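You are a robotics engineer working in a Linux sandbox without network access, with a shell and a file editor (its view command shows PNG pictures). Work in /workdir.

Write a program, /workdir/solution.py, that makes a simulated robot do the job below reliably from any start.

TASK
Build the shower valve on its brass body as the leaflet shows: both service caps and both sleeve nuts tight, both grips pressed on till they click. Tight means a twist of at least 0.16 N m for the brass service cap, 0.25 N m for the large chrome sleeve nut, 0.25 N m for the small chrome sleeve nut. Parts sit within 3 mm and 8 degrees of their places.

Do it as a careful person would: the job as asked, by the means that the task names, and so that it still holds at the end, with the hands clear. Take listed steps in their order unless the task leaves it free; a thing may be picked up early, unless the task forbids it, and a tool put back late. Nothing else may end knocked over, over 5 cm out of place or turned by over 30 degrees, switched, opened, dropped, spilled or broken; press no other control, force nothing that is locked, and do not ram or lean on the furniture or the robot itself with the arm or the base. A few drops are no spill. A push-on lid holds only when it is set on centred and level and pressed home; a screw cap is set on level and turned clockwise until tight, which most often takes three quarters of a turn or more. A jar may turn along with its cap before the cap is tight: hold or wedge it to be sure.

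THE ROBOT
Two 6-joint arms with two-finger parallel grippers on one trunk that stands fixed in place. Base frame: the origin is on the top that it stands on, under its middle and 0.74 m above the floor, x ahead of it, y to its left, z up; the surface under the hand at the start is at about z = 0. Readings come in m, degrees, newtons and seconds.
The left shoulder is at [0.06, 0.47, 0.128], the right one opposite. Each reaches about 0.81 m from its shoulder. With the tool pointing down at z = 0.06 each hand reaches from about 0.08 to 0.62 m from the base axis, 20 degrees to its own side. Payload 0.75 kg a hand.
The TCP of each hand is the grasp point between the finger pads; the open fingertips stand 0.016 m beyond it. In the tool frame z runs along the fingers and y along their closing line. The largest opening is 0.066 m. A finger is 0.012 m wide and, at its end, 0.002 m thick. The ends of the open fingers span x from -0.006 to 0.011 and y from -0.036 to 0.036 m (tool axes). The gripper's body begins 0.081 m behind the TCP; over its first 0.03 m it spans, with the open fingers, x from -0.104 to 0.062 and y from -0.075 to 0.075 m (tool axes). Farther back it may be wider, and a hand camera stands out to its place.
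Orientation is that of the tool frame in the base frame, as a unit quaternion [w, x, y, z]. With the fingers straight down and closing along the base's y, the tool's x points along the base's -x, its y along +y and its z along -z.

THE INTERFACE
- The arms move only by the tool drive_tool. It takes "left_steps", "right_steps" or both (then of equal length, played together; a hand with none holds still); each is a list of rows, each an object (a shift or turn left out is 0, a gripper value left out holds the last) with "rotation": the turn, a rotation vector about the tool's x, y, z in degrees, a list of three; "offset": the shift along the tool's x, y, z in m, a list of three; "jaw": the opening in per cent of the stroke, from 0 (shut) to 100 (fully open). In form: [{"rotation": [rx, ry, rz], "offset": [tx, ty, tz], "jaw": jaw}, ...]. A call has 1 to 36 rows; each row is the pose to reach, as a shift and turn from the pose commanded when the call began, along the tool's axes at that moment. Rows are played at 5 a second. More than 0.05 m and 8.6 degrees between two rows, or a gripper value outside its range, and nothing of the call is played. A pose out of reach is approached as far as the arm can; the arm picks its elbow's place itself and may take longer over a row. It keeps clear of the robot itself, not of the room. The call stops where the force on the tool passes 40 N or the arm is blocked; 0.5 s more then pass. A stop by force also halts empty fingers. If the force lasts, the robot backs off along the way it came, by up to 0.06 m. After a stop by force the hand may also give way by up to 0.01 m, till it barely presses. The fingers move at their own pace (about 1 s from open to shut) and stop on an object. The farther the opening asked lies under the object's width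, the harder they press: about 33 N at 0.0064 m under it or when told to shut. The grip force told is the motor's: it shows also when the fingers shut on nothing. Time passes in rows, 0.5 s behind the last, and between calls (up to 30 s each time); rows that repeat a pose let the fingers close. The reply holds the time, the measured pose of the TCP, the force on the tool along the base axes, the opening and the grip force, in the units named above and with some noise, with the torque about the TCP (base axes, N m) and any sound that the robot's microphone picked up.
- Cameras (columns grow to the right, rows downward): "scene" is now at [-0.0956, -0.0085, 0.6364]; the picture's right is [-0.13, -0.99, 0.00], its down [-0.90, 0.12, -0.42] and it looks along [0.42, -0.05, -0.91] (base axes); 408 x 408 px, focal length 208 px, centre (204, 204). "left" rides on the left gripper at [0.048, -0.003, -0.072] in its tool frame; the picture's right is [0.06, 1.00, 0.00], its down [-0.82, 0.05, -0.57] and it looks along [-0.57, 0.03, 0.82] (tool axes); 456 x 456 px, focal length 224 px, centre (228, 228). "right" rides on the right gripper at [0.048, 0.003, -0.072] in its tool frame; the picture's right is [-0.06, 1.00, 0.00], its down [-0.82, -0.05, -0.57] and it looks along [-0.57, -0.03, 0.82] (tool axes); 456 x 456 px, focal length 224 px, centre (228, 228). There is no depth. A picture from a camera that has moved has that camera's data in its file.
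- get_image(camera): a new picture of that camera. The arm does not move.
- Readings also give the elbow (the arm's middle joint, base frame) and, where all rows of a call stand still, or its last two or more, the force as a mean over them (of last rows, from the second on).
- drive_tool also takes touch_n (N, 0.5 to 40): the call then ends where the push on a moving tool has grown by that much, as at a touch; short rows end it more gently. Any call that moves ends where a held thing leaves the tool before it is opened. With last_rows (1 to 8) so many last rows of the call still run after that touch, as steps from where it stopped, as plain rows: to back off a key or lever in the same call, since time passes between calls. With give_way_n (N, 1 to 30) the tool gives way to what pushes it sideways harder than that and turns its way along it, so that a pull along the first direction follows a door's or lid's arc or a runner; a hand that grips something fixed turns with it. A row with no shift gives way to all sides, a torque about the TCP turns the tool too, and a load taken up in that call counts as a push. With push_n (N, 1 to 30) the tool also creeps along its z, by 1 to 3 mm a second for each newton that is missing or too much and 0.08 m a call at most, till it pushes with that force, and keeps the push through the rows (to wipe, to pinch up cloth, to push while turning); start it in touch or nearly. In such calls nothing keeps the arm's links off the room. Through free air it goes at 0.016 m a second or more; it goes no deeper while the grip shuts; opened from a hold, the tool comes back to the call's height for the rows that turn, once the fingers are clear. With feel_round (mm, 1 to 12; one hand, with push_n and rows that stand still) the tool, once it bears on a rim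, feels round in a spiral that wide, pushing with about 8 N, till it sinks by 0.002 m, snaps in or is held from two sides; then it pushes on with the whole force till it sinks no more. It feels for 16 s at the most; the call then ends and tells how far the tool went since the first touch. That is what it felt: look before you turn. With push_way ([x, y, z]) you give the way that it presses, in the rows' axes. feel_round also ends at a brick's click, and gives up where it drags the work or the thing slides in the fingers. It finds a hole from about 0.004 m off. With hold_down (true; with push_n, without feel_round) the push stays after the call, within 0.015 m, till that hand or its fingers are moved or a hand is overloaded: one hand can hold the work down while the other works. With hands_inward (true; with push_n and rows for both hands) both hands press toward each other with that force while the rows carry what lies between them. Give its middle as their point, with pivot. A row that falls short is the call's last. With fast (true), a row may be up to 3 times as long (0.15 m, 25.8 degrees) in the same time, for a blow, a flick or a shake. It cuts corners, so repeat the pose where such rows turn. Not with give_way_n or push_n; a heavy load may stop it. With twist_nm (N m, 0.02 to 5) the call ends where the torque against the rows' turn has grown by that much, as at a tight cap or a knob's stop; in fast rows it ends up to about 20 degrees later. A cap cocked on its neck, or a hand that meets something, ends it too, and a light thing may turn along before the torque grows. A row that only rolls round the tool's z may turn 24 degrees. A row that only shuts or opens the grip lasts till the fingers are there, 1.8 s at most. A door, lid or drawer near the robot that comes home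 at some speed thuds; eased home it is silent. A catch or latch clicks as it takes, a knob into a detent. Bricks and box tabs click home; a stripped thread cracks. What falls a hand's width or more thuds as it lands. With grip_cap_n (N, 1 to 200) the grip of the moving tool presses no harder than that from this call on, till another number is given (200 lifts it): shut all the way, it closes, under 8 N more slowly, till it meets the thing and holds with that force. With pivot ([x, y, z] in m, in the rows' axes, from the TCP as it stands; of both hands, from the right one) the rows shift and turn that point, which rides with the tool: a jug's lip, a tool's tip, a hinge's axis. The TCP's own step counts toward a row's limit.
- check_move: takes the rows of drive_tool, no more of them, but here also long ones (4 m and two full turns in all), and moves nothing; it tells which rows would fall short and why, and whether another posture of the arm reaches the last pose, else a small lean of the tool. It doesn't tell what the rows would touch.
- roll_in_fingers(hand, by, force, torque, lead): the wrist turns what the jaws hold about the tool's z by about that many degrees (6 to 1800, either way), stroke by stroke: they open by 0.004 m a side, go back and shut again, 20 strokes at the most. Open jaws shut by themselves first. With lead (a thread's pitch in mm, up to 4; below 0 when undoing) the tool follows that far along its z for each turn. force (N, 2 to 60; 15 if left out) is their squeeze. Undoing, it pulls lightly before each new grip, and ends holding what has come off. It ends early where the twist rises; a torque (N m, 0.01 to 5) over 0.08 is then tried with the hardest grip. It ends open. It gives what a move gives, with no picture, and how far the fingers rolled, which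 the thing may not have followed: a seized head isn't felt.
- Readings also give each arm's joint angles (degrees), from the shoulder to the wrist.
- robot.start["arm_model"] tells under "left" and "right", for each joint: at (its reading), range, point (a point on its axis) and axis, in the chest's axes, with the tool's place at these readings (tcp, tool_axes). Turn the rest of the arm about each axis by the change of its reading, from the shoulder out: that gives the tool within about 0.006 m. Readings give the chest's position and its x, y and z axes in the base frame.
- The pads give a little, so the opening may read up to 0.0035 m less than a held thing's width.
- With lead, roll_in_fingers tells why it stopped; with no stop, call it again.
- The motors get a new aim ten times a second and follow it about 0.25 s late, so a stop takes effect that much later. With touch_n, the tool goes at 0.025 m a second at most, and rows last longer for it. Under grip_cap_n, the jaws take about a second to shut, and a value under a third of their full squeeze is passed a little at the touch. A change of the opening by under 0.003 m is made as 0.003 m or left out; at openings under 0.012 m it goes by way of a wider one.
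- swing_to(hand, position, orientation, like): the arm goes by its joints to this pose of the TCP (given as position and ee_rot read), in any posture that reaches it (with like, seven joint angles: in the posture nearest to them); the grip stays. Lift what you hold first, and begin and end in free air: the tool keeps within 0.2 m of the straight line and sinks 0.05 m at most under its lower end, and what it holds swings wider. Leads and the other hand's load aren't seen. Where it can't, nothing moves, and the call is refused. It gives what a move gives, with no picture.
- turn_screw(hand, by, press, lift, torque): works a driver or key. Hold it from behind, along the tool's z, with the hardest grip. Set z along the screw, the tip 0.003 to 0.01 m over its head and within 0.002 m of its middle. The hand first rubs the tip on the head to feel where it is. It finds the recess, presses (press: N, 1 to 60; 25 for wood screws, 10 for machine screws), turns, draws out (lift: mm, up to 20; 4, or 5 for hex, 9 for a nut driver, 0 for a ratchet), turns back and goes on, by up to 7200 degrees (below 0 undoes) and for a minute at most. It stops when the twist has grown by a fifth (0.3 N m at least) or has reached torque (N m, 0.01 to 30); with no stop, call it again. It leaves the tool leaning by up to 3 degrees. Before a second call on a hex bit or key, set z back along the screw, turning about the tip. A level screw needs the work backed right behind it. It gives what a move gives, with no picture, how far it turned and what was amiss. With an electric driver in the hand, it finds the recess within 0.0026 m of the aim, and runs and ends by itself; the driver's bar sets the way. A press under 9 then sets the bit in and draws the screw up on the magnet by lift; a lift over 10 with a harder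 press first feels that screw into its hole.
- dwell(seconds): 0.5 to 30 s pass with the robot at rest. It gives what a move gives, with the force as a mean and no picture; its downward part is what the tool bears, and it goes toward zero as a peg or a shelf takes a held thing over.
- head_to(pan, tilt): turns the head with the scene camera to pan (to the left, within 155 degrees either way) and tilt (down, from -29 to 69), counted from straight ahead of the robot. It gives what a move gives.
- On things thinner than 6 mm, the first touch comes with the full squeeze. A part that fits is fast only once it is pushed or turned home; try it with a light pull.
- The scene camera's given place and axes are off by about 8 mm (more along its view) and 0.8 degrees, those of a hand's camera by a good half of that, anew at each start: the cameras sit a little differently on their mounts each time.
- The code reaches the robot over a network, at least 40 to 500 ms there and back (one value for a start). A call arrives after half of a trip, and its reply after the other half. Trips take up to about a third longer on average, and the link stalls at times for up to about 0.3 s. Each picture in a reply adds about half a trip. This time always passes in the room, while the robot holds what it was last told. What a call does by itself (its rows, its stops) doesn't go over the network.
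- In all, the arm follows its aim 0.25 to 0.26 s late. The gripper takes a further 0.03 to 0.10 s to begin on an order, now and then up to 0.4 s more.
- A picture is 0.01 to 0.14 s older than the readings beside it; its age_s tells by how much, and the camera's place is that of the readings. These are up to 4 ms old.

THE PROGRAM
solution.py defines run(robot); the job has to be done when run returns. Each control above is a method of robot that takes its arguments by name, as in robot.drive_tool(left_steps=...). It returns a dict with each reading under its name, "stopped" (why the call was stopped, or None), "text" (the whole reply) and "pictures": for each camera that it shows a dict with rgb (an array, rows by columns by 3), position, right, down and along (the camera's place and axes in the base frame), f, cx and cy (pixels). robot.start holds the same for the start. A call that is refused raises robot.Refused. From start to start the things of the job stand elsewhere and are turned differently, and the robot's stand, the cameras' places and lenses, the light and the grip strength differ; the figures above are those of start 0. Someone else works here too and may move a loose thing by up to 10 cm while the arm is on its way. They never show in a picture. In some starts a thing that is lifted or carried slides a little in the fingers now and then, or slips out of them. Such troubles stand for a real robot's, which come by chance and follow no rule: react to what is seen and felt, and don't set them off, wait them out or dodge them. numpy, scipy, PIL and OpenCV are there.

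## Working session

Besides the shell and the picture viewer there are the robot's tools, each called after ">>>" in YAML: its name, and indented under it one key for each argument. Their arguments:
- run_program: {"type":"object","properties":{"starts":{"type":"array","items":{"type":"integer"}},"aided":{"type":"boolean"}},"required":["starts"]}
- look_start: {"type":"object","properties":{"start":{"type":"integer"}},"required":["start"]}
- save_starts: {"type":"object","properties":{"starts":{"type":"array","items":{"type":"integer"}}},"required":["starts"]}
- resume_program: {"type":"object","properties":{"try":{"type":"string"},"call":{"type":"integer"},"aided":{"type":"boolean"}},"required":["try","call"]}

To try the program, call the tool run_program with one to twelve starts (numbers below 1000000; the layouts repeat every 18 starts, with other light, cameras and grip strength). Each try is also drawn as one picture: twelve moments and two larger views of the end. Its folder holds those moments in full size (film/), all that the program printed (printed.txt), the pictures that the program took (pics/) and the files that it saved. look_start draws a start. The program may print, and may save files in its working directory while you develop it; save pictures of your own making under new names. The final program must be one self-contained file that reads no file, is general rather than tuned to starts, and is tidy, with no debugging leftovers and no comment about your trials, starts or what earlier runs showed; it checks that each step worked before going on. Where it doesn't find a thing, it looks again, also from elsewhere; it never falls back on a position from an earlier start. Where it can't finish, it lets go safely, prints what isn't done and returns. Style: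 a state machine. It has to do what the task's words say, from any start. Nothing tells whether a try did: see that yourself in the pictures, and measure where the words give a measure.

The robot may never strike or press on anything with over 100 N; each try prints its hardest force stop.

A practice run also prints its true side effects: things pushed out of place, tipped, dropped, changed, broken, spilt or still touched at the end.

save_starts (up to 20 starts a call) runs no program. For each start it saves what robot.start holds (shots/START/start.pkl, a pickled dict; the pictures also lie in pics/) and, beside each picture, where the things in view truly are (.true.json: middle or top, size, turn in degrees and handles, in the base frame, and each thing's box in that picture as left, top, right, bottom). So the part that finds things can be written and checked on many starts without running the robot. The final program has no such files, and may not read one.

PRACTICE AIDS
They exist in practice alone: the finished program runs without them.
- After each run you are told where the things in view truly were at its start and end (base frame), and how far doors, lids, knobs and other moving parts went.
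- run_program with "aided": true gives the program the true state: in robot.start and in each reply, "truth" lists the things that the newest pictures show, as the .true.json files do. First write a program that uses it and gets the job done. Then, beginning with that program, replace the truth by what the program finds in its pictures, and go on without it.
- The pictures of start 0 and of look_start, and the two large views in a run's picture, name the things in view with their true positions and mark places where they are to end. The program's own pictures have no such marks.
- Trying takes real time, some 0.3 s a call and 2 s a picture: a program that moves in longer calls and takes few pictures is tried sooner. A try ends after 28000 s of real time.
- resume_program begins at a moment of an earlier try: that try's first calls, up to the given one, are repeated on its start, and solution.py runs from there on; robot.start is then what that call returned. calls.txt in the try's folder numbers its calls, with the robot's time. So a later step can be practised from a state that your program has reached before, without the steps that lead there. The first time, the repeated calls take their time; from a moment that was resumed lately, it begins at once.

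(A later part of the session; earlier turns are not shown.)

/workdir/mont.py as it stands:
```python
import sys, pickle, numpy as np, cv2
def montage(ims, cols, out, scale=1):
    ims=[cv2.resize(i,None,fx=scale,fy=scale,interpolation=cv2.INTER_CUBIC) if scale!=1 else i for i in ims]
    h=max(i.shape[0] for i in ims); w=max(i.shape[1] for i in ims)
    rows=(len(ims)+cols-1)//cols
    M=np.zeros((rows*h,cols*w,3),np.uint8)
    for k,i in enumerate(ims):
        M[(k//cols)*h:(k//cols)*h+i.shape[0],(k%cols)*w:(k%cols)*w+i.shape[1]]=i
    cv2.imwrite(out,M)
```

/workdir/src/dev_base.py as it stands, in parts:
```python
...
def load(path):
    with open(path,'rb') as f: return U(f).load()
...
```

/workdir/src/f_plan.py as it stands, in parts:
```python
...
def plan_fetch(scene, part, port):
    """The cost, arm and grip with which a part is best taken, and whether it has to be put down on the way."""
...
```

```bash
cd /workdir; cat src/i_job.py src/dev_base.py src/dev_job.py mk.sh lib.py t7.py mv.py pv.py
```

```text
# --------------------------------------------------------------------------
# The job as a state machine. Each state does its work and names the next.
# --------------------------------------------------------------------------

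MAX_SETBACKS = 10
LOOK_HEIGHT = TALLEST_LOOSE + 12 * MM
HELD_SIGMA = [2 * MM, 0.3 * MM, 2 * MM, 0.3 * DEG, 4 * DEG, 0.3 * DEG]


class Job(Cell):
    def __init__(self, robot):
        super().__init__(robot)
        self.steps = [(KINDS[name], port) for name, port in LEAFLET_STEPS]
        self.setbacks = self.searches = 0
        self.arm = self.part = self.grip = self.held = self.last_place = None
        self.relay = False

    @property
    def kind(self):
        return self.steps[0][0]

    @property
    def port(self):
        return self.steps[0][1]

    @property
    def handling(self):
        return HANDLING[self.kind.name]

    def holds(self):
        return self.arm.jaw == 0 and abs(self.arm.opening - self.handling.width) < WIDTH_PLAY

    def rise(self, height):
        arm = self.arm
        arm.go(line(arm.tool, arm.nearest(arm.terms(raised(arm.tool, height))), 6 * MM))

    def run(self):
        state = self.survey
        while state is not None:
            try:
                state = state()
            except Trouble as trouble:
                print(f"{self.kind.name}, {state.__name__}: {trouble}")
                self.setbacks += 1
                state = self.recover if self.setbacks <= MAX_SETBACKS and self.searches < 3 else None

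    # ---- finding

    def survey(self):
        self.find_body()
        shots = [(arm, picture) for arm in self.arms for picture in [*self.calibrate(arm), *self.sweep(arm)]]
        self.calibration.refine()
        scene, pictures = self.scene, [picture for _, picture in shots]
        scene.body = self.calibration.body
        for arm, picture in shots:
            arm.place_camera(picture)
        leaflet = locate_leaflet(pictures, scene.leaflet, (35 * MM, 35 * MM, 4 * DEG))
        scene.leaflet = scene.leaflet if leaflet is None else leaflet
        scene.take_in(pictures)
        return self.choose

    def wanted(self):
        return [part for part in self.scene.loose if part.kind is self.kind and part.belief > LIKELY]

    def choose(self):
        if not self.steps:
            self.park()
            return None
        plans = [(*plan_fetch(self.scene, part, self.port), part) for part in self.wanted()]
        if not plans:
            return self.search
        _, arm, self.grip, self.relay, self.part = min(plans, key=lambda plan: plan[0] - 100 * plan[4].belief)
        if arm is None:
            raise Trouble("no hand can take it")
        self.arm, self.last_place = arm, self.part.pose[:3, 3]
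        return self.approach

    def search(self):
        for picture in self.look_round(self.last_place, self.searches):
            self.scene.take_in([picture])
            if self.wanted():
                return self.choose
        self.searches += 2
        raise Trouble("it was not found")

    def approach(self):
        arm, part = self.arm, self.part
        tool = pick_stance(self.scene, arm, part, self.grip)[1]
        self.travel(arm, arm.nearest(arm.terms(raised(tool, LOOK_HEIGHT - self.handling.tip))))
        if not self.confirm(LIKELY):
            raise Trouble("it is not where it was")
        return self.grasp

    def confirm(self, score):
        """Looks at the chosen part from near. Tells whether it is there."""
        picture = self.look(self.arm)
        seen = examine(picture, self.part)
        self.scene.take_in([picture])
        if seen is None or seen.score < score or self.part not in self.scene.loose:
            return False
        self.part.pose = seen.pose
        return True

    # ---- fetching

    def grasp(self):
        arm, part, handling = self.arm, self.part, self.handling
        tool = pick_stance(self.scene, arm, part, self.grip)[1]
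        if tool is None:
            raise Trouble("there is no room to take it")
        hover = raised(tool, pick_lift(self.kind))
        arm.jaw = handling.opening
        arm.go(eased([arm.tool] + arm.path(arm.tool, hover)))
        arm.creep(hover, tool, legs=4)
        if not self.confirm(UNLIKE):
            raise Trouble("it is not between the fingers")
        held = inverse(arm.tool) @ part.pose
        miss = apply(held, handling.tip * UP) - apply(inverse(self.grip), handling.tip * UP)
        if (np.abs(miss) > np.array([4, 3, 2.5]) * MM).any():
            raise Trouble(f"the fingers are {miss / MM} mm off")
        arm.set_jaw(0)
        if not self.holds():
            raise Trouble("the fingers did not close on it")
        self.scene.remove(part)
        held = inverse(arm.tool) @ part.pose
        self.held = Part(self.kind, pose(held[:3, 3] * [1, 0, 1], turn_between(UP, unit(held[:3, 2] * [1, 0, 1]))))
        self.look(arm)
        self.rise(pick_lift(self.kind))
        return self.put_down if self.relay else self.carry

    def put_down(self):
        arm, held = self.arm, self.held
        tool = plan_relay(self.scene, arm, held, self.port)
        if tool is None:
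            raise Trouble("there is no room to put it down")
        self.travel(arm, arm.nearest(arm.terms(raised(tool, LOOK_HEIGHT))), held)
        self.look(arm)
        start, end = raised(tool, 25 * MM), raised(tool, 5 * MM)
        arm.go(eased([arm.tool] + arm.path(arm.tool, start)))
        arm.creep(start, end, held.pose[:3, 3])
        descent = Descent(arm, end, held.pose[:3, 3])
        descent.sink(-8 * MM, LIGHT_FORCE)
        self.let_go(descent)
        self.scene.add(Part(self.kind, pose(descent.place * [1, 1, 0])))
        self.rise(pick_lift(self.kind))
        return self.choose

    def let_go(self, descent):
        descent.ease()
        self.arm.set_jaw(self.handling.opening)
        self.held = None

    def carry(self):
        arm, handling = self.arm, self.handling
        tool = port_stance(self.scene, arm, self.kind, self.port, inverse(self.held.pose))[1]
        if tool is None:
            return self.put_down
        self.travel(arm, raised(tool, stack_top(self.scene, self.port) + 16 * MM - handling.rest), self.held)
        return self.set_on

    # ---- fitting

    def set_on(self):
        arm, handling = self.arm, self.handling
        picture = self.look(arm)
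        port = arm.tool @ picture.mount @ inverse(picture.camera) @ self.scene.port(self.port)
        foot = self.held.pose[:3, 3]
        start, end = (carrying(arm.tool, self.held, raised(port, height))
                      for height in (stack_top(self.scene, self.port) + 16 * MM, handling.touch + 4.5 * MM))
        arm.creep(start, end, foot, legs=5)
        descent = Descent(arm, end, foot)
        arm.heard = ""
        entered = descent.enter(handling.entered)
        if handling.torque:
            descent.sink(handling.rest - 6 * MM, 6)
        elif entered or descent.height < handling.entered + 1.5 * MM:
            descent.sink(handling.seat - 8 * MM, handling.push_force, lambda: handling.clicks and "snap" in arm.heard)
        if descent.height > handling.entered + 2 * MM:
            raise Trouble("it caught on the rim")
        self.let_go(descent)
        self.scene.unfitted[self.kind] -= 1
        self.scene.stacks[self.port].append(Part(self.kind, raised(self.scene.port(self.port), handling.rest)))
        self.rise(pick_lift(self.kind))
        return self.inspect

    def inspect(self):
        self.look(self.arm)
        if self.handling.torque:
            return self.tighten
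        return self.next_step

    def tighten(self):
        handling, part = self.handling, self.scene.stacks[self.port][-1]
        place = part.pose[:3, 3] * [1, 1, 0] + (handling.rest + handling.tip + FINGERTIP) * UP
        arm = self.arm = min(self.arms, key=lambda arm: arm.radius(place))
        tool = arm.facing(place, -ROLL_LIMIT)
        hover = raised(tool, stack_top(self.scene, self.port) + HOVER_GAP + FINGERTIP - place[2])
        self.travel(arm, arm.nearest(arm.terms(hover)), jaw=handling.opening)
        self.look(arm)
        arm.creep(hover, tool, legs=5)
        screwing = Screwing(arm, place, handling)
        twist = screwing.tighten()
        self.rise(pick_lift(self.kind))
        self.look(arm)
        part.pose[2, 3] = handling.seat
        print(f"{self.kind.name}: {screwing.turned / DEG:.0f} degrees, {twist:.2f} N m")
        return self.next_step

    def next_step(self):
        self.steps.pop(0)
        self.setbacks = self.searches = 0
        self.last_place = None
        return self.choose

    def recover(self):
        arm = self.arm
        if self.held is not None and self.holds():
            self.rise(20 * MM)
            return self.carry
        if self.held is not None:
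            self.last_place = arm.tool[:3, 3] * [1, 1, 0]
        self.held = None
        if arm is not None and arm is self.active:
            arm.set_jaw(max(self.handling.opening, arm.opening))
        return self.choose


def run(robot):
    Job(robot).run()

import pickle, time, io, os
np.set_printoptions(precision=2,suppress=True,linewidth=200)
LOG=[]; MOVES=[]
G=globals()
class P(pickle.Pickler):
    def persistent_id(self,o):
        if o is G.get('ROBOT'): return 'ROBOT'
        if isinstance(o,type) and G.get(o.__name__) is o and o.__module__==__name__: return 'class:'+o.__name__
        for table in ('KINDS','PORTS'):
            for k,v in G.get(table,{}).items():
                if v is o: return table+':'+k
        if callable(o) and getattr(o,'__name__','')=='<lambda>': return 'none:'
class U(pickle.Unpickler):
    def persistent_load(self,p):
        if p=='ROBOT': return G.get('ROBOT')
        a,b=p.split(':'); return None if a=='none' else G[b] if a=='class' else G[a][b]
def dump(o,path):
    with open(path,'wb') as f: P(f).dump(o)
def load(path):
    with open(path,'rb') as f: return U(f).load()
def small(pic):
    return dict({k:v for k,v in pic.__dict__.items() if k in('level','tint','size','focal','centre','camera','joints','opening','mount')},rgb=np.clip(pic.rgb,0,255).round().astype(np.uint8))
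def big(d):
    p=Picture.__new__(Picture); p.__dict__.update(d); p.rgb=d['rgb'].astype(np.float32)
    if 'level' not in d: p.level=float(np.median(p.rgb[is_mat(p.rgb)][:,2]))
    if 'mount' in d: p.fingers=finger_mask(p,2)
    return p
def keep(arm,pic,tag,**kw):
    LOG.append(dict(side=arm.side,tag=tag,pic=small(pic),truth=getattr(pic,'truth',None),t=getattr(pic,'t',None),**kw))
NAME={"mesh strainer":"strainer","green check valve":"check valve","brass service cap":"service cap","large chrome sleeve nut":"large nut","small chrome sleeve nut":"small nut","red stop ring":"stop ring"}
def kind_of(t): return KINDS.get(NAME.get(t['name'],t['name']))
class Spy:
    def __init__(s,r): s.r=r; s.start=r.start; s.Refused=r.Refused; s.truth=r.start.get('truth'); s.t=r.start.get('time_s',0); s.n=0
    def __getattr__(s,n):
        def f(**k):
            a=getattr(s.r,n)(**k); s.n+=1
            if a.get('truth'): s.truth=a['truth']
            s.t=a.get('time_s',s.t)
            return a
        return f
_look=Arm.look
def look(self):
    p=_look(self); p.truth=ROBOT.truth; p.t=ROBOT.t; return p
Arm.look=look
_follow=Arm.follow
def follow(self,poses,force=0.0,**o):
    r=_follow(self,poses,force,**o); a=self.reply
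    MOVES.append(dict(side=self.side,goal=self.joints_for(poses[-1]),cmd=solve_joints(self.command,self.shoulder),q=self.joints,way=self.lead,trim=self.trim.copy(),target=poses[-1],push=np.ravel(force)[-1],F=a.get(self.side+'_mean force',a[self.side+'_force']),T=a[self.side+'_torque'],stopped=r,t=a['time_s'],opts=o,n=len(poses),tool=self.tool,opening=self.opening))
    if r and 'torque grew' not in r: print('STOP',ROBOT.t,r[:70])
    return r
Arm.follow=follow
# dev hooks: log every state, picture and move; snapshot at each state for resume
EVENTS=[]
def note(*a):
    EVENTS.append(' '.join([f'{ROBOT.t:.0f}s #{ROBOT.n}']+[f'{x:.2f}' if isinstance(x,float) else str(x) for x in a]))
_clook=Cell.look
def clook(self,arm,*a,**k):
    p=_clook(self,arm,*a,**k); j=self
    keep(arm,p,G.get('STATE'),model=arm.tool@arm.mount,kind=j.steps and j.kind.name,port=j.steps and j.port,held=j.held and j.held.pose.copy(),part=j.part and j.part.pose.copy(),body=j.scene.body,n=ROBOT.n,stack=[(q.kind.name,q.pose.copy()) for q in j.scene.stacks[j.port]] if j.steps else [])
    if G.get('STATE') not in('survey','approach') and p.truth and j.steps:
        c=[t for t in p.truth if kind_of(t) is j.kind]
        if c:
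            t=min(c,key=lambda t:norm(np.array(t['centre'])-arm.tool[:3,3])); W=pose(np.r_[np.round((j.scene.body[:2,3]-[0.005,0])/0.05)*0.05+[0.005,0],0])@inverse(j.scene.body)@p.camera@inverse(p.mount)
            note('   truth',t['centre'],'tilt',t['tilt'],'foot',t['foot_top_z'][0]*1000,'yaw',t['yaw'],*(['inhand',((apply(inverse(W),t['centre'])-j.held.middle)/MM).round(1),'tilt %.1f'%(np.arccos(min(1,(W@j.held.pose)[2,2]))/DEG)] if j.held else []))
    return p
Cell.look=clook
_move=Descent.move
def move(self,poses):
    f=self.force; r=_move(self,poses); o=apply(self.tool,self.point); d=(self.place-o)/MM; a=self.arm; s=(self.aim-o)/MM
    note(f'      F{f:.0f} z{self.height/MM:.1f} xy{d[0]:.1f},{d[1]:.1f} aim{s[0]:.1f},{s[1]:.1f},{self.aim[2]/MM:.1f} read{a.reply[a.side+"_force"]}',r or '',a.heard); return r
Descent.move=move
_roll=Screwing.roll_to
def roll_to(self,end,step,force,**o):
    r=_roll(self,end,step,force,**o); a=self.arm; note(f'      roll{self.roll/DEG:.1f} aim{self.aim/DEG:.1f} T{self.twist:.2f} op{a.opening/MM:.1f} miss',((a.tool[:3,3]-self.place)/MM).round(1),'STOP' if r else '',a.heard); return r
Screwing.roll_to=roll_to
def wrap(name):
    f=getattr(Job,name)
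    def g(self):
        G['STATE']=name
        if name!='survey': os.makedirs('snap',exist_ok=True); dump(self,f'snap/{ROBOT.n}.pkl')
        note(name,self.steps and self.kind.name,self.arm and self.arm.side,*([f'tilt {np.arccos(min(1,-self.grip[2,2]))/DEG:.0f} r {self.arm.radius(self.part.middle):.2f} relay {self.relay}'] if name=='approach' else []))
        try: return f(self)
        except Trouble as e: note('!!',e); raise
    g.__name__=name; setattr(Job,name,g)
for name in STATES if 'STATES' in G else [n for n,f in Job.__dict__.items() if callable(f) and not n.startswith('_') and n!='run' and f.__code__.co_argcount==1 and not getattr(f,'helper',0) and n in 'survey choose approach grasp carry align set_on inspect tighten press next_step recover search put_down give_up final_check'.split()]: wrap(name)
def run(robot):
    G['ROBOT']=Spy(robot); t0=time.process_time(); job=None
    try:
        if G.get('RESUME'):
            path,state=RESUME; job=load(path); ROBOT.n=int(os.path.basename(path)[:-4]); job.robot=ROBOT
            job.survey=getattr(job,state)
        else: job=Job(ROBOT)
        job.run()
    finally:
        print('left',len(job.steps),'t',ROBOT.t,'calls',ROBOT.n,'pics',len(LOG),'cpu',round(time.process_time()-t0))
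        open('events.txt','w').write('\n'.join(EVENTS)+'\n'); dump(dict(log=LOG,moves=MOVES,body=job.scene.body),'log.pkl')
cd /workdir; cat src/[a-z]_*.py src/dev_base.py "$@" > solution.py; python3 -m py_compile solution.py
import glob,sys
from mont import montage
for f in sorted(glob.glob('/workdir/src/[a-z]_*.py')): exec(compile(open(f).read(),f,'exec'))
exec(open('/workdir/src/dev_base.py').read())
def bgr(p): 
    r=p['rgb'] if isinstance(p,dict) else p.rgb
    return np.ascontiguousarray(np.clip(r,0,255).astype(np.uint8)[...,::-1])
def crop(p,point,half,scale,camera=None):
    c=p.project(np.array(point,float),camera); 
    M=np.array([[scale,0,(half-c[0])*scale],[0,scale,(half-c[1])*scale]])
    im=cv2.warpAffine(bgr(p),M,(2*half*scale,2*half*scale),flags=cv2.INTER_CUBIC)
    return im,(lambda px:np.asarray(px)@M[:,:2].T+M[:,2])
def dots(im,px,col=(0,255,255),r=1):
    for q in np.asarray(px).reshape(-1,2):
        if np.isfinite(q).all() and abs(q).max()<1e4: cv2.circle(im,(int(q[0]*16),int(q[1]*16)),int(r*16),col,-1,cv2.LINE_AA,4)
def show_fit(p,kind,part,half=60,scale=4,flip=True,found=True):
    im,f=crop(p,apply(part,[0,0,kind.height/2]),half,scale)
    im=cv2.convertScaleAbs(im,alpha=1.3)
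    pts,px,nn,cc=part_edges(p,kind,part); dots(im,f(px),(0,255,255),1)
    if found and hasattr(p,'debug'): dots(im,f(p.debug[0]),(255,0,255),1)
    return np.ascontiguousarray(im[::-1,::-1]) if flip else im
class FakeRobot:
    def __init__(s,n): s.start=pickle.load(open(f'/workdir/shots/{n}/start.pkl','rb'))
exec(open('/workdir/lib.py').read())
import re
L=pickle.load(open('layouts.pkl','rb'))
for n in range(18):
    r=FakeRobot(n); arms=[Arm(r,'left'),Arm(r,'right')]; sc=Scene(arms)
    pic=Picture(r.start['pictures']['scene']); b=locate_board(pic)
    if b is None: print(n,'no board'); continue
    sc.body=b
    for t in L[n]:
        k=kind_of(t); c=np.array(t['centre'])*[1,1,0]
        if k: sc.loose.append(Part(k,pose(c)))
        elif 'holder' in t['name']: sc.holder=pose(c,rot_z(t['yaw']*DEG))
        else: sc.leaflet=pose(c,rot_z((t['yaw']+90)*DEG))@pose([-0.097,0,0])
    out=[]; t0=time.time()
    for name,port in LEAFLET_STEPS:
        c=[p for p in sc.loose if p.kind.name==name]
        if c:
            plans=[(plan_transfer(sc,p,port),p) for p in c]; (cost,arm,grip),p=min(plans,key=lambda x:x[0][0])
            out.append(f'{name[:2]}{name.split()[-1][0]}:'+(f'{arm.side[0]}{np.degrees(np.arctan2(grip[0,2],-grip[2,2])):.0f}/{cost:.0f}' if arm else 'NONE'))
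            sc.loose.remove(p)
        sc.stacks[port].append(Part(KINDS[name],raised(sc.port(port),HANDLING[name].seat)))
    print(n,b[:2,3],' '.join(out),f'{time.time()-t0:.0f}s')
from lib import *
D=load(sys.argv[1]+'/log.pkl'); a,b=map(float,sys.argv[2:4])
for m in D['moves']:
    if a<=m['t']<=b: print(f"{m['t']:.0f} n{m['n']} miss",difference(m['tool'],m['target'])[:3]/MM,'z %.1f'%(m['tool'][2,3]/MM),'cmd-q',(m['cmd']-m['q'])/DEG,'roll %.0f'%(m['q'][5]/DEG),'push %.0f'%m['push'],'F',m['F'],'Tz',m['T'][2],'op %.1f'%(m['opening']/MM),'STOP' if m['stopped'] else '')
from lib import *
D=load(sys.argv[1]+'/log.pkl'); a,b=map(float,sys.argv[2:4]); ims=[]
for e in D['log']:
    if a<=e['t']<=b:
        im=np.ascontiguousarray(cv2.convertScaleAbs(bgr(e['pic']),alpha=1.2)[::-1,::-1]); cv2.putText(im,f"{e['t']:.0f} {e['tag']} {e['kind']}",(5,450),0,0.5,(0,255,255)); ims.append(im)
montage(ims,min(4,len(ims)),'v/pv.png')
```

View /workdir/start0/pics/000_scene.png

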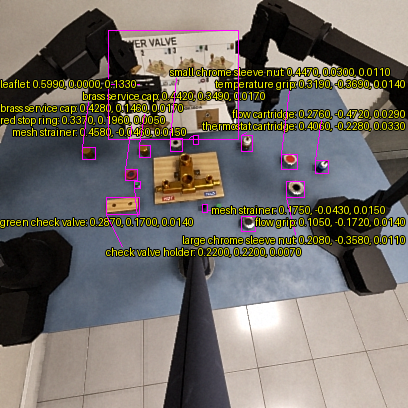

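```bash
cd /workdir; python3 - <<'E'
s=open('t7.py').read()
s=s.replace("plans=[(plan_transfer(sc,p,port),p) for p in c]; (cost,arm,grip),p=min(plans,key=lambda x:x[0][0])","plans=[(plan_fetch(sc,p,port),p) for p in c]; (cost,arm,grip,relay),p=min(plans,key=lambda x:x[0][0])")
s=s.replace("/{cost:.0f}' if arm","/{cost:.0f}{\"R\" if relay else \"\"}' if arm")
open('t7.py','w').write(s)
E
time python3 t7.py
```

```text
0 [0.26 0.  ] sts:l0/16 sts:r16/27 chv:l0/13 sec:l0/13 sec:l16/32 thc:r0/20 flc:r16/23 lan:r0/17 smn:l16/32 str:l8/20 teg:r8/19 flg:r16/25 8s
1 [0.29 0.05] sts:l0/12 sts:l8/23 chv:l0/12 chv:l8/25 sec:l0/10 sec:l8/26 thc:r24/32 flc:l16/28 lan:r16/34 smn:l8/21 str:l0/13 teg:r24/32 flg:r32/41 8s
2 [0.25 0.  ] sts:l0/12 sts:l16/29 chv:l0/12 sec:l0/11 sec:l16/30 thc:l8/23 flc:r16/23 lan:r0/19 smn:r16/25 str:l0/17 teg:r8/20 flg:r16/24 8s
3 [0.31 0.06] sts:l0/11 sts:l8/24 chv:l0/13 chv:l16/26 sec:l0/12 sec:l16/27 thc:r24/31 flc:r32/42 lan:r24/30 smn:r0/40R str:l0/15 teg:r24/33 flg:r0/44R 7s
4 [0.33 0.04] sts:l0/17 sts:r32/43 chv:l0/12 chv:r16/28 sec:l0/13 sec:l16/30 thc:r24/34 flc:r32/43 lan:r24/31 smn:r32/42 str:l8/21 teg:r24/33 flg:l24/34 9s
5 [ 0.19 -0.01] chv:l0/13 chv:l16/28 sec:l0/11 sec:l16/27 thc:l0/18 flc:l8/23 lan:r0/13 smn:r0/18 str:l0/13 teg:r0/15 flg:r8/19 8s
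6 [0.26 0.1 ] sts:l0/11 sts:l0/14 chv:l0/11 sec:l0/10 sec:l0/15 thc:r0/32R flc:r0/34R lan:r0/32R smn:l-8/40 str:r0/34R teg:r0/33R flg:r0/31R 6s
7 [0.32 0.05] sts:l0/13 chv:l0/12 sec:l0/13 sec:l16/26 thc:r24/32 flc:r32/40 lan:r24/32 smn:r32/41 teg:r24/33 flg:r32/43 5s
8 [0.3  0.14] sts:l0/10 sts:l0/14 chv:l8/19 chv:l8/22 sec:l0/10 sec:l0/14 thc:r0/32R flc:r0/32R lan:l8/23 smn:l24/34 str:l0/12 teg:l32/36 flg:r0/33R 7s
9 [0.29 0.03] sts:l0/11 sts:l16/26 chv:l0/12 sec:l0/12 sec:l16/28 thc:r16/26 flc:r32/39 lan:r16/27 smn:r24/38 str:l0/16 teg:r-16/31 flg:r24/38 7s
10 [ 0.25 -0.1 ] sts:l8/23 sts:l0/32R chv:l8/24 sec:l8/23 sec:r16/25 thc:r0/12 flc:r0/14 lan:r0/11 smn:r0/12 str:l0/33R teg:r16/26 flg:r0/11 8s
11 [0.32 0.05] sts:l0/14 chv:l16/28 sec:l0/13 sec:l16/28 thc:r24/31 flc:r32/43 lan:r24/33 smn:r32/42 str:l0/16 teg:l8/23 flg:r0/44R 6s
12 [ 0.29 -0.05] sts:l0/17 sts:r-16/37 sec:l0/17 sec:l0/34R thc:r0/12 flc:r8/21 lan:r0/14 smn:r16/41 str:l24/30 teg:r0/13 flg:r8/20 8s
13 [ 0.2  -0.04] sts:r8/26 chv:l0/14 sec:l0/11 sec:l0/32R thc:r0/12 flc:r0/13 lan:r0/12 smn:r0/12 str:l8/23 teg:r0/15 flg:r0/16 7s
14 [ 0.26 -0.01] sts:l0/13 sts:l24/32 chv:l0/15 sec:l0/15 sec:l-24/44 thc:r0/16 flc:r8/24 lan:r0/16 smn:r8/24 str:l-8/24 teg:r0/19 flg:r16/25 8s
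15 [0.26 0.01] sts:l0/12 sts:r8/21 chv:l0/12 sec:l0/12 sec:l16/30 thc:r8/19 flc:r16/27 lan:r8/21 smn:r16/25 str:l0/19 teg:r8/21 flg:r16/27 7s
16 [0.3  0.05] sts:l0/13 chv:l0/12 chv:l16/25 sec:l0/11 sec:l16/27 thc:l8/23 flc:r32/40 lan:r24/29 smn:r32/41 str:l0/12 teg:r24/32 flg:r0/41R 7s
17 [ 0.3  -0.05] sts:l0/20 sts:r24/47 chv:l8/20 sec:l8/18 sec:l0/33R thc:r0/12 flc:r8/21 lan:r0/14 smn:r8/20 str:r0/17 teg:r0/15 flg:r8/23 8s
real	2m14.136s
user	2m13.504s
sys	0m0.203s
```

```bash
cd /workdir; sh mk.sh src/dev_job.py; git add -A >/dev/null 2>&1; git -c user.name=x -c user.email=x@x commit -qm "context 5 start"
```

```text
bash: git: command not found
```

>>> run_program:
  starts: [0,3,6]
  aided: true

```text
start 0: the program ran to its end; ended at 1217 s after 681 calls; force stops 0; side effects: none; picture: runs/024_start0/film.png
truly, at the start (base frame, m): mesh strainer middle [0.458, -0.046, 0.015], turned 143.0 degrees; mesh strainer middle [0.175, -0.043, 0.015], turned -142.0 degrees; green check valve middle [0.287, 0.17, 0.014], turned 65.0 degrees; thermostat cartridge middle [0.406, -0.228, 0.033], turned -110.0 degrees; flow cartridge middle [0.276, -0.472, 0.029], turned 129.0 degrees; red stop ring middle [0.337, 0.196, 0.005], turned -92.0 degrees; brass service cap middle [0.428, 0.146, 0.017], turned -79.0 degrees; brass service cap middle [0.442, 0.349, 0.017], turned -107.0 degrees; large chrome sleeve nut middle [0.208, -0.358, 0.011], turned -17.0 degrees; temperature grip middle [0.319, -0.369, 0.014], turned 153.0 degrees; small chrome sleeve nut middle [0.447, 0.03, 0.011], turned 177.0 degrees; flow grip middle [0.105, -0.172, 0.014], turned -29.0 degrees; check valve holder middle [0.22, 0.22, 0.007], turned -90.0 degrees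; leaflet middle [0.599, 0.0, 0.133], turned -90.0 degrees
truly, at the end (base frame, m): thermostat cartridge middle [0.255, 0.0, 0.076], turned -75.0 degrees; flow cartridge middle [0.34, 0.0, 0.072], turned -174.0 degrees; red stop ring middle [0.255, 0.0, 0.085], turned -117.0 degrees; brass service cap middle [0.255, 0.07, 0.069], turned -95.0 degrees; brass service cap middle [0.255, -0.07, 0.069], turned -168.0 degrees; large chrome sleeve nut middle [0.255, 0.0, 0.069], turned 14.0 degrees; temperature grip middle [0.255, 0.0, 0.104], turned -159.0 degrees; small chrome sleeve nut middle [0.34, 0.0, 0.065], turned -167.0 degrees; flow grip middle [0.34, 0.0, 0.096], turned -53.0 degrees; check valve holder middle [0.22, 0.22, 0.007], turned -90.0 degrees
service cap: 1090 degrees, 0.32 N m
service cap: 1084 degrees, 0.31 N m
large nut: 1099 degrees, 0.51 N m
small nut: 1078 degrees, 0.46 N m
left 0 t 1217.3 calls 681 pics 87 cpu 34

start 3: the program ran to its end; ended at 1180 s after 637 calls; force stops 0; side effects: none; picture: runs/024_start3/film.png
truly, at the start (base frame, m): mesh strainer middle [0.266, 0.436, 0.015], turned 21.0 degrees; green check valve middle [0.427, 0.215, 0.014], turned -24.0 degrees; mesh strainer middle [0.333, 0.421, 0.015], turned 155.0 degrees; green check valve middle [0.435, 0.323, 0.014], turned -130.0 degrees; thermostat cartridge middle [0.368, -0.237, 0.033], turned -137.0 degrees; flow cartridge middle [0.468, -0.006, 0.029], turned -154.0 degrees; red stop ring middle [0.536, 0.331, 0.005], turned -124.0 degrees; brass service cap middle [0.392, 0.418, 0.017], turned 58.0 degrees; brass service cap middle [0.482, 0.212, 0.017], turned -23.0 degrees; large chrome sleeve nut middle [0.111, -0.237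, 0.011], turned -93.0 degrees; temperature grip middle [0.376, -0.168, 0.014], turned -180.0 degrees; small chrome sleeve nut middle [0.236, -0.283, 0.011], turned -103.0 degrees; flow grip middle [0.523, -0.321, 0.014], turned 34.0 degrees; check valve holder middle [0.27, 0.27, 0.007], turned -90.0 degrees; leaflet middle [0.626, 0.03, 0.133], turned -90.0 degrees
truly, at the end (base frame, m): thermostat cartridge middle [0.305, 0.05, 0.076], turned -117.0 degrees; flow cartridge middle [0.39, 0.05, 0.072], turned -142.0 degrees; red stop ring middle [0.305, 0.049, 0.085], turned -167.0 degrees; brass service cap middle [0.305, 0.12, 0.069], turned 19.0 degrees; brass service cap middle [0.305, -0.02, 0.069], turned -36.0 degrees; large chrome sleeve nut middle [0.305, 0.05, 0.069], turned -121.0 degrees; temperature grip middle [0.305, 0.05, 0.104], turned -168.0 degrees; small chrome sleeve nut middle [0.39, 0.05, 0.065], turned -90.0 degrees; flow grip middle [0.39, 0.05, 0.096], turned 93.0 degrees; check valve holder middle [0.27, 0.27, 0.007], turned -90.0 degrees
service cap: 1078 degrees, 0.39 N m
service cap: 1069 degrees, 0.31 N m
large nut: 1089 degrees, 0.49 N m
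small nut: 1097 degrees, 0.55 N m
stop ring, grasp: it is not between the fingers
left 0 t 1180.3 calls 637 pics 89 cpu 30

start 6: the program ran to its end; ended at 429 s after 280 calls; force stops 0; side effects: none; picture: runs/024_start6/film.png
truly, at the start (base frame, m): mesh strainer middle [0.391, 0.271, 0.015], turned 72.0 degrees; mesh strainer middle [0.189, 0.211, 0.015], turned -117.0 degrees; green check valve middle [0.331, 0.247, 0.014], turned 176.0 degrees; thermostat cartridge middle [0.229, -0.215, 0.033], turned -171.0 degrees; flow cartridge middle [0.387, -0.134, 0.029], turned 175.0 degrees; red stop ring middle [0.344, -0.073, 0.005], turned -111.0 degrees; brass service cap middle [0.28, 0.42, 0.017], turned 12.0 degrees; brass service cap middle [0.478, 0.458, 0.017], turned -36.0 degrees; large chrome sleeve nut middle [0.358, -0.342, 0.011], turned 121.0 degrees; temperature grip middle [0.391, -0.211, 0.014], turned -45.0 degrees; small chrome sleeve nut middle [0.044, -0.096, 0.011], turned -51.0 degrees; flow grip middle [0.203, -0.368, 0.014], turned 88.0 degrees; leaflet middle [0.582, 0.059, 0.133], turned -89.0 degrees; check valve holder middle [0.22, 0.32, 0.007], turned -90.0 degrees
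truly, at the end (base frame, m): green check valve middle [0.374, 0.494, 0.008], turned 3.0 degrees; thermostat cartridge middle [0.229, -0.215, 0.033], turned -171.0 degrees; flow cartridge middle [0.387, -0.134, 0.029], turned 175.0 degrees; red stop ring middle [0.344, -0.073, 0.005], turned -111.0 degrees; brass service cap middle [0.28, 0.42, 0.017], turned 12.0 degrees; brass service cap middle [0.478, 0.458, 0.017], turned -36.0 degrees; large chrome sleeve nut middle [0.358, -0.342, 0.011], turned 121.0 degrees; temperature grip middle [0.391, -0.211, 0.014], turned -45.0 degrees; small chrome sleeve nut middle [0.044, -0.096, 0.011], turned -51.0 degrees; flow grip middle [0.203, -0.368, 0.014], turned 88.0 degrees; check valve holder middle [0.22, 0.32, 0.007], turned -90.0 degrees
check valve, grasp: it is not between the fingers
check valve, approach: it is not where it was
check valve, grasp: the fingers did not close on it
check valve, grasp: the fingers did not close on it
check valve, grasp: the fingers did not close on it
check valve, grasp: the fingers did not close on it
check valve, grasp: the fingers did not close on it
check valve, grasp: the fingers did not close on it
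check valve, grasp: the fingers did not close on it
check valve, grasp: the fingers did not close on it
check valve, grasp: the fingers did not close on it
check valve, grasp: the fingers did not close on it
left 10 t 428.8 calls 280 pics 54 cpu 27
```

View /workdir/runs/024_start0/film.png

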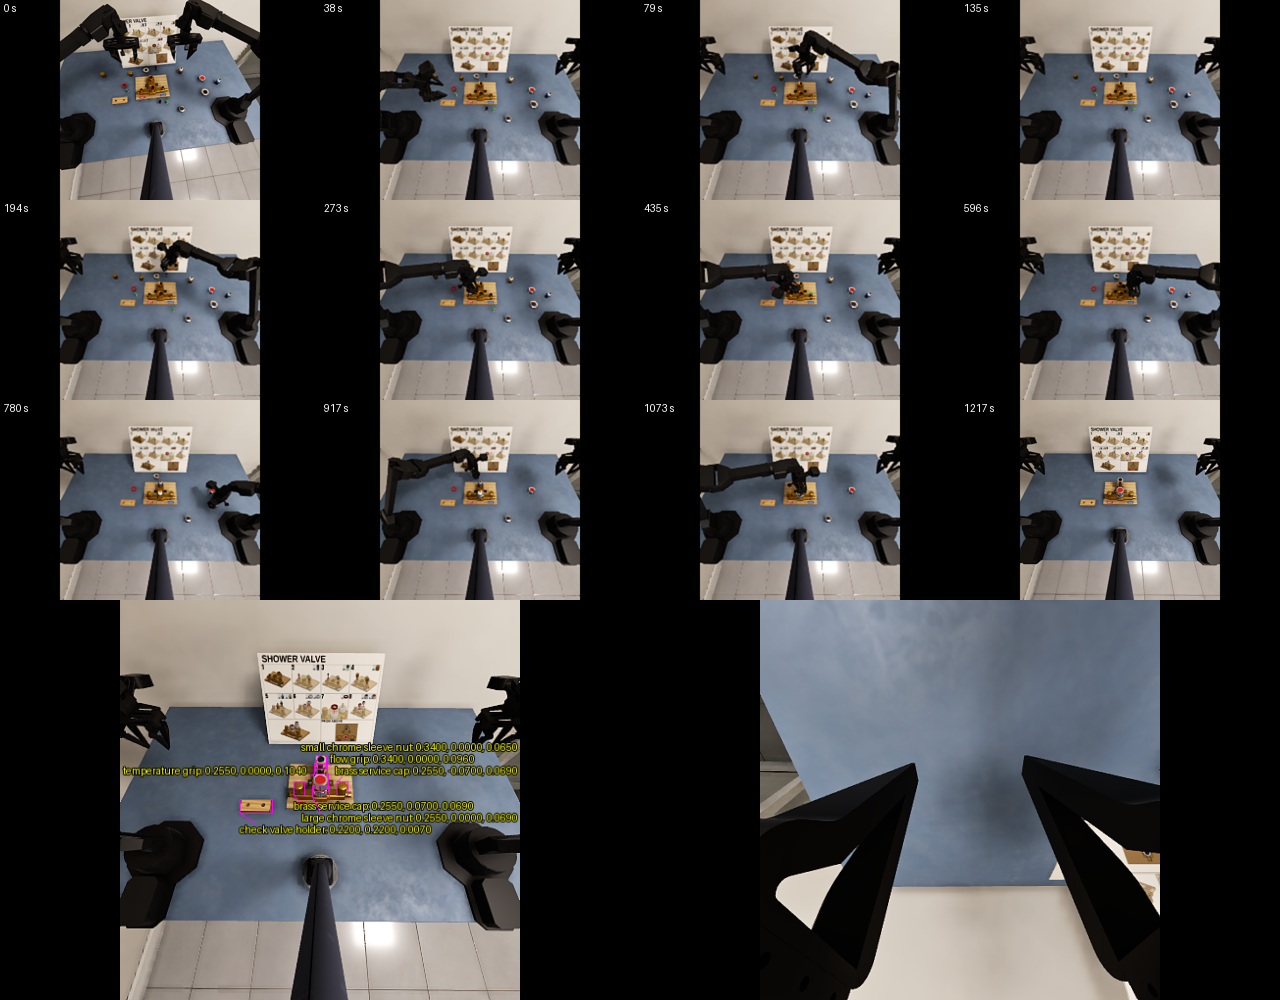

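```bash
cd /workdir; mkdir -p bak; tar czf bak/src_024.tgz src
grep -v '^[0-9]*s #[0-9]*  *\(F\|roll\)' runs/024_start6/events.txt | cut -c1-170
```

```text
0s #0 survey strainer None
120s #59 choose strainer None
120s #59 approach strainer left tilt 0 r 0.29 relay False
136s #62 grasp strainer left
144s #68    truth [0.189, 0.211, 0.015] tilt 0 foot 0.00 yaw -117.00
146s #70    truth [0.189, 0.211, 0.015] tilt 0 foot 0.00 yaw -117.00 inhand [0.1 0.  0.3] tilt 0.3
148s #71 carry strainer left
151s #72 set_on strainer left
151s #73    truth [0.256, 0.17, 0.097] tilt 1 foot 81.00 yaw -153.00 inhand [ 0.  -0.2 -0.5] tilt 0.6
178s #95 inspect strainer left
178s #96    truth [0.255, 0.17, 0.057] tilt 0 foot 42.00 yaw -153.00
178s #96 next_step strainer left
178s #96 choose strainer left
178s #96 approach strainer left tilt 0 r 0.39 relay False
182s #98 grasp strainer left
189s #104    truth [0.391, 0.271, 0.015] tilt 0 foot 0.00 yaw 72.00
191s #106    truth [0.391, 0.271, 0.015] tilt 0 foot 0.00 yaw 71.00 inhand [-1.1  0.7  0.1] tilt 0.1
193s #107 carry strainer left
197s #108 set_on strainer left
197s #109    truth [0.254, 0.029, 0.093] tilt 0 foot 78.00 yaw 46.00 inhand [-0.5  0.7  3. ] tilt 0.7
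222s #129 inspect strainer left
222s #130    truth [0.255, 0.03, 0.057] tilt 0 foot 42.00 yaw 46.00
222s #130 next_step strainer left
222s #130 choose check valve left
222s #130 approach check valve left tilt 0 r 0.35 relay False
226s #132 grasp check valve left
233s #138    truth [0.331, 0.247, 0.014] tilt 0 foot 0.00 yaw 176.00
233s #138 !! it is not between the fingers
233s #138 recover check valve left
235s #139 choose check valve left
235s #139 approach check valve left tilt 0 r 0.35 relay False
238s #141 grasp check valve left
246s #147    truth [0.331, 0.247, 0.014] tilt 0 foot 0.00 yaw 176.00
247s #149    truth [0.331, 0.247, 0.014] tilt 1 foot 0.00 yaw 176.00 inhand [-0.7  1.  -0. ] tilt 0.1
249s #150 carry check valve left
252s #151 set_on check valve left
252s #152    truth [0.254, 0.171, 0.106] tilt 0 foot 92.00 yaw 152.00 inhand [-0.1  0.1  0.5] tilt 0.4
278s #173 inspect check valve left
278s #174    truth [0.256, 0.169, 0.068] tilt 0 foot 54.00 yaw 153.00
278s #174 next_step check valve left
278s #174 choose check valve left
278s #174 approach check valve left tilt 0 r 0.28 relay False
282s #176 !! it is not where it was
282s #176 recover check valve left
284s #177 choose check valve left
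284s #177 search check valve left
286s #179    truth [0.374, 0.494, 0.008] tilt 83 foot -3.00 yaw 3.00
290s #181    truth [0.374, 0.494, 0.008] tilt 83 foot -3.00 yaw 3.00
290s #181 choose check valve left
290s #181 approach check valve left tilt 0 r 0.31 relay False
296s #183 grasp check valve left
303s #189    truth [0.374, 0.494, 0.008] tilt 83 foot -3.00 yaw 3.00
305s #190 !! the fingers did not close on it
305s #190 recover check valve left
307s #191 choose check valve left
307s #191 approach check valve left tilt 0 r 0.31 relay False
310s #193 grasp check valve left
317s #199    truth [0.374, 0.494, 0.008] tilt 83 foot -3.00 yaw 3.00
319s #200 !! the fingers did not close on it
319s #200 recover check valve left
320s #201 choose check valve left
320s #201 approach check valve left tilt 0 r 0.31 relay False
324s #203 grasp check valve left
331s #209    truth [0.374, 0.494, 0.008] tilt 83 foot -3.00 yaw 3.00
333s #210 !! the fingers did not close on it
333s #210 recover check valve left
334s #211 choose check valve left
334s #211 approach check valve left tilt 0 r 0.31 relay False
337s #213 grasp check valve left
345s #219    truth [0.374, 0.494, 0.008] tilt 83 foot -3.00 yaw 3.00
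346s #220 !! the fingers did not close on it
346s #220 recover check valve left
348s #221 choose check valve left
348s #221 approach check valve left tilt 0 r 0.31 relay False
351s #223 grasp check valve left
358s #229    truth [0.374, 0.494, 0.008] tilt 83 foot -3.00 yaw 3.00
360s #230 !! the fingers did not close on it
360s #230 recover check valve left
361s #231 choose check valve left
361s #231 approach check valve left tilt 0 r 0.31 relay False
364s #233 grasp check valve left
372s #239    truth [0.374, 0.494, 0.008] tilt 83 foot -3.00 yaw 3.00
374s #240 !! the fingers did not close on it
374s #240 recover check valve left
375s #241 choose check valve left
375s #241 approach check valve left tilt 0 r 0.31 relay False
378s #243 grasp check valve left
386s #249    truth [0.374, 0.494, 0.008] tilt 83 foot -3.00 yaw 3.00
388s #250 !! the fingers did not close on it
388s #250 recover check valve left
389s #251 choose check valve left
389s #251 approach check valve left tilt 0 r 0.31 relay False
392s #253 grasp check valve left
400s #259    truth [0.374, 0.494, 0.008] tilt 83 foot -3.00 yaw 3.00
401s #260 !! the fingers did not close on it
401s #260 recover check valve left
403s #261 choose check valve left
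403s #261 approach check valve left tilt 0 r 0.31 relay False
406s #263 grasp check valve left
413s #269    truth [0.374, 0.494, 0.008] tilt 83 foot -3.00 yaw 3.00
415s #270 !! the fingers did not close on it
415s #270 recover check valve left
416s #271 choose check valve left
416s #271 approach check valve left tilt 0 r 0.31 relay False
420s #273 grasp check valve left
427s #279    truth [0.374, 0.494, 0.008] tilt 83 foot -3.00 yaw 3.00
429s #280 !! the fingers did not close on it
```

```bash
cd /workdir; cat > tt.py <<'E'
from lib import *
D=load(sys.argv[1]+'/log.pkl')
last={}
for e in D['log']:
    for t in e['truth'] or []:
        if sys.argv[2] in t['name']:
            print(round(e['t']),e['tag'],e['side'],t['centre'],t['tilt'],t['yaw'])
E
python3 tt.py runs/024_start6 green | head -40; python3 pv.py runs/024_start6 228 305
```

```text
52 survey left [0.333, 0.43, 0.014] 0 49.0
52 survey left [0.331, 0.247, 0.014] 0 176.0
58 survey left [0.333, 0.43, 0.014] 0 49.0
58 survey left [0.331, 0.247, 0.014] 0 176.0
61 survey left [0.333, 0.43, 0.014] 0 49.0
64 survey left [0.333, 0.43, 0.014] 0 49.0
100 survey right [0.333, 0.43, 0.014] 0 49.0
100 survey right [0.331, 0.247, 0.014] 0 176.0
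104 survey right [0.333, 0.43, 0.014] 0 49.0
104 survey right [0.331, 0.247, 0.014] 0 176.0
107 survey right [0.333, 0.43, 0.014] 0 49.0
107 survey right [0.331, 0.247, 0.014] 0 176.0
110 survey right [0.333, 0.43, 0.014] 0 49.0
113 survey right [0.333, 0.43, 0.014] 0 49.0
116 survey right [0.333, 0.43, 0.014] 0 49.0
120 survey right [0.333, 0.43, 0.014] 0 49.0
120 survey right [0.331, 0.247, 0.014] 0 176.0
136 approach left [0.331, 0.247, 0.014] 0 176.0
144 grasp left [0.331, 0.247, 0.014] 0 176.0
146 grasp left [0.331, 0.247, 0.014] 0 176.0
151 set_on left [0.331, 0.247, 0.014] 0 176.0
178 inspect left [0.331, 0.247, 0.014] 0 176.0
182 approach left [0.331, 0.247, 0.014] 0 176.0
189 grasp left [0.331, 0.247, 0.014] 0 176.0
191 grasp left [0.331, 0.247, 0.014] 0 176.0
197 set_on left [0.331, 0.247, 0.014] 0 176.0
222 inspect left [0.331, 0.247, 0.014] 0 176.0
226 approach left [0.331, 0.247, 0.014] 0 176.0
233 grasp left [0.331, 0.247, 0.014] 0 176.0
238 approach left [0.331, 0.247, 0.014] 0 176.0
246 grasp left [0.331, 0.247, 0.014] 0 176.0
247 grasp left [0.331, 0.247, 0.014] 1 176.0
252 set_on left [0.254, 0.171, 0.106] 0 152.0
278 inspect left [0.256, 0.169, 0.068] 0 153.0
282 approach left [0.374, 0.494, 0.008] 83 3.0
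282 approach left [0.256, 0.169, 0.068] 0 153.0
286 search left [0.374, 0.494, 0.008] 83 3.0
286 search left [0.256, 0.169, 0.068] 0 153.0
290 search left [0.374, 0.494, 0.008] 83 3.0
290 search left [0.256, 0.169, 0.068] 0 153.0
```

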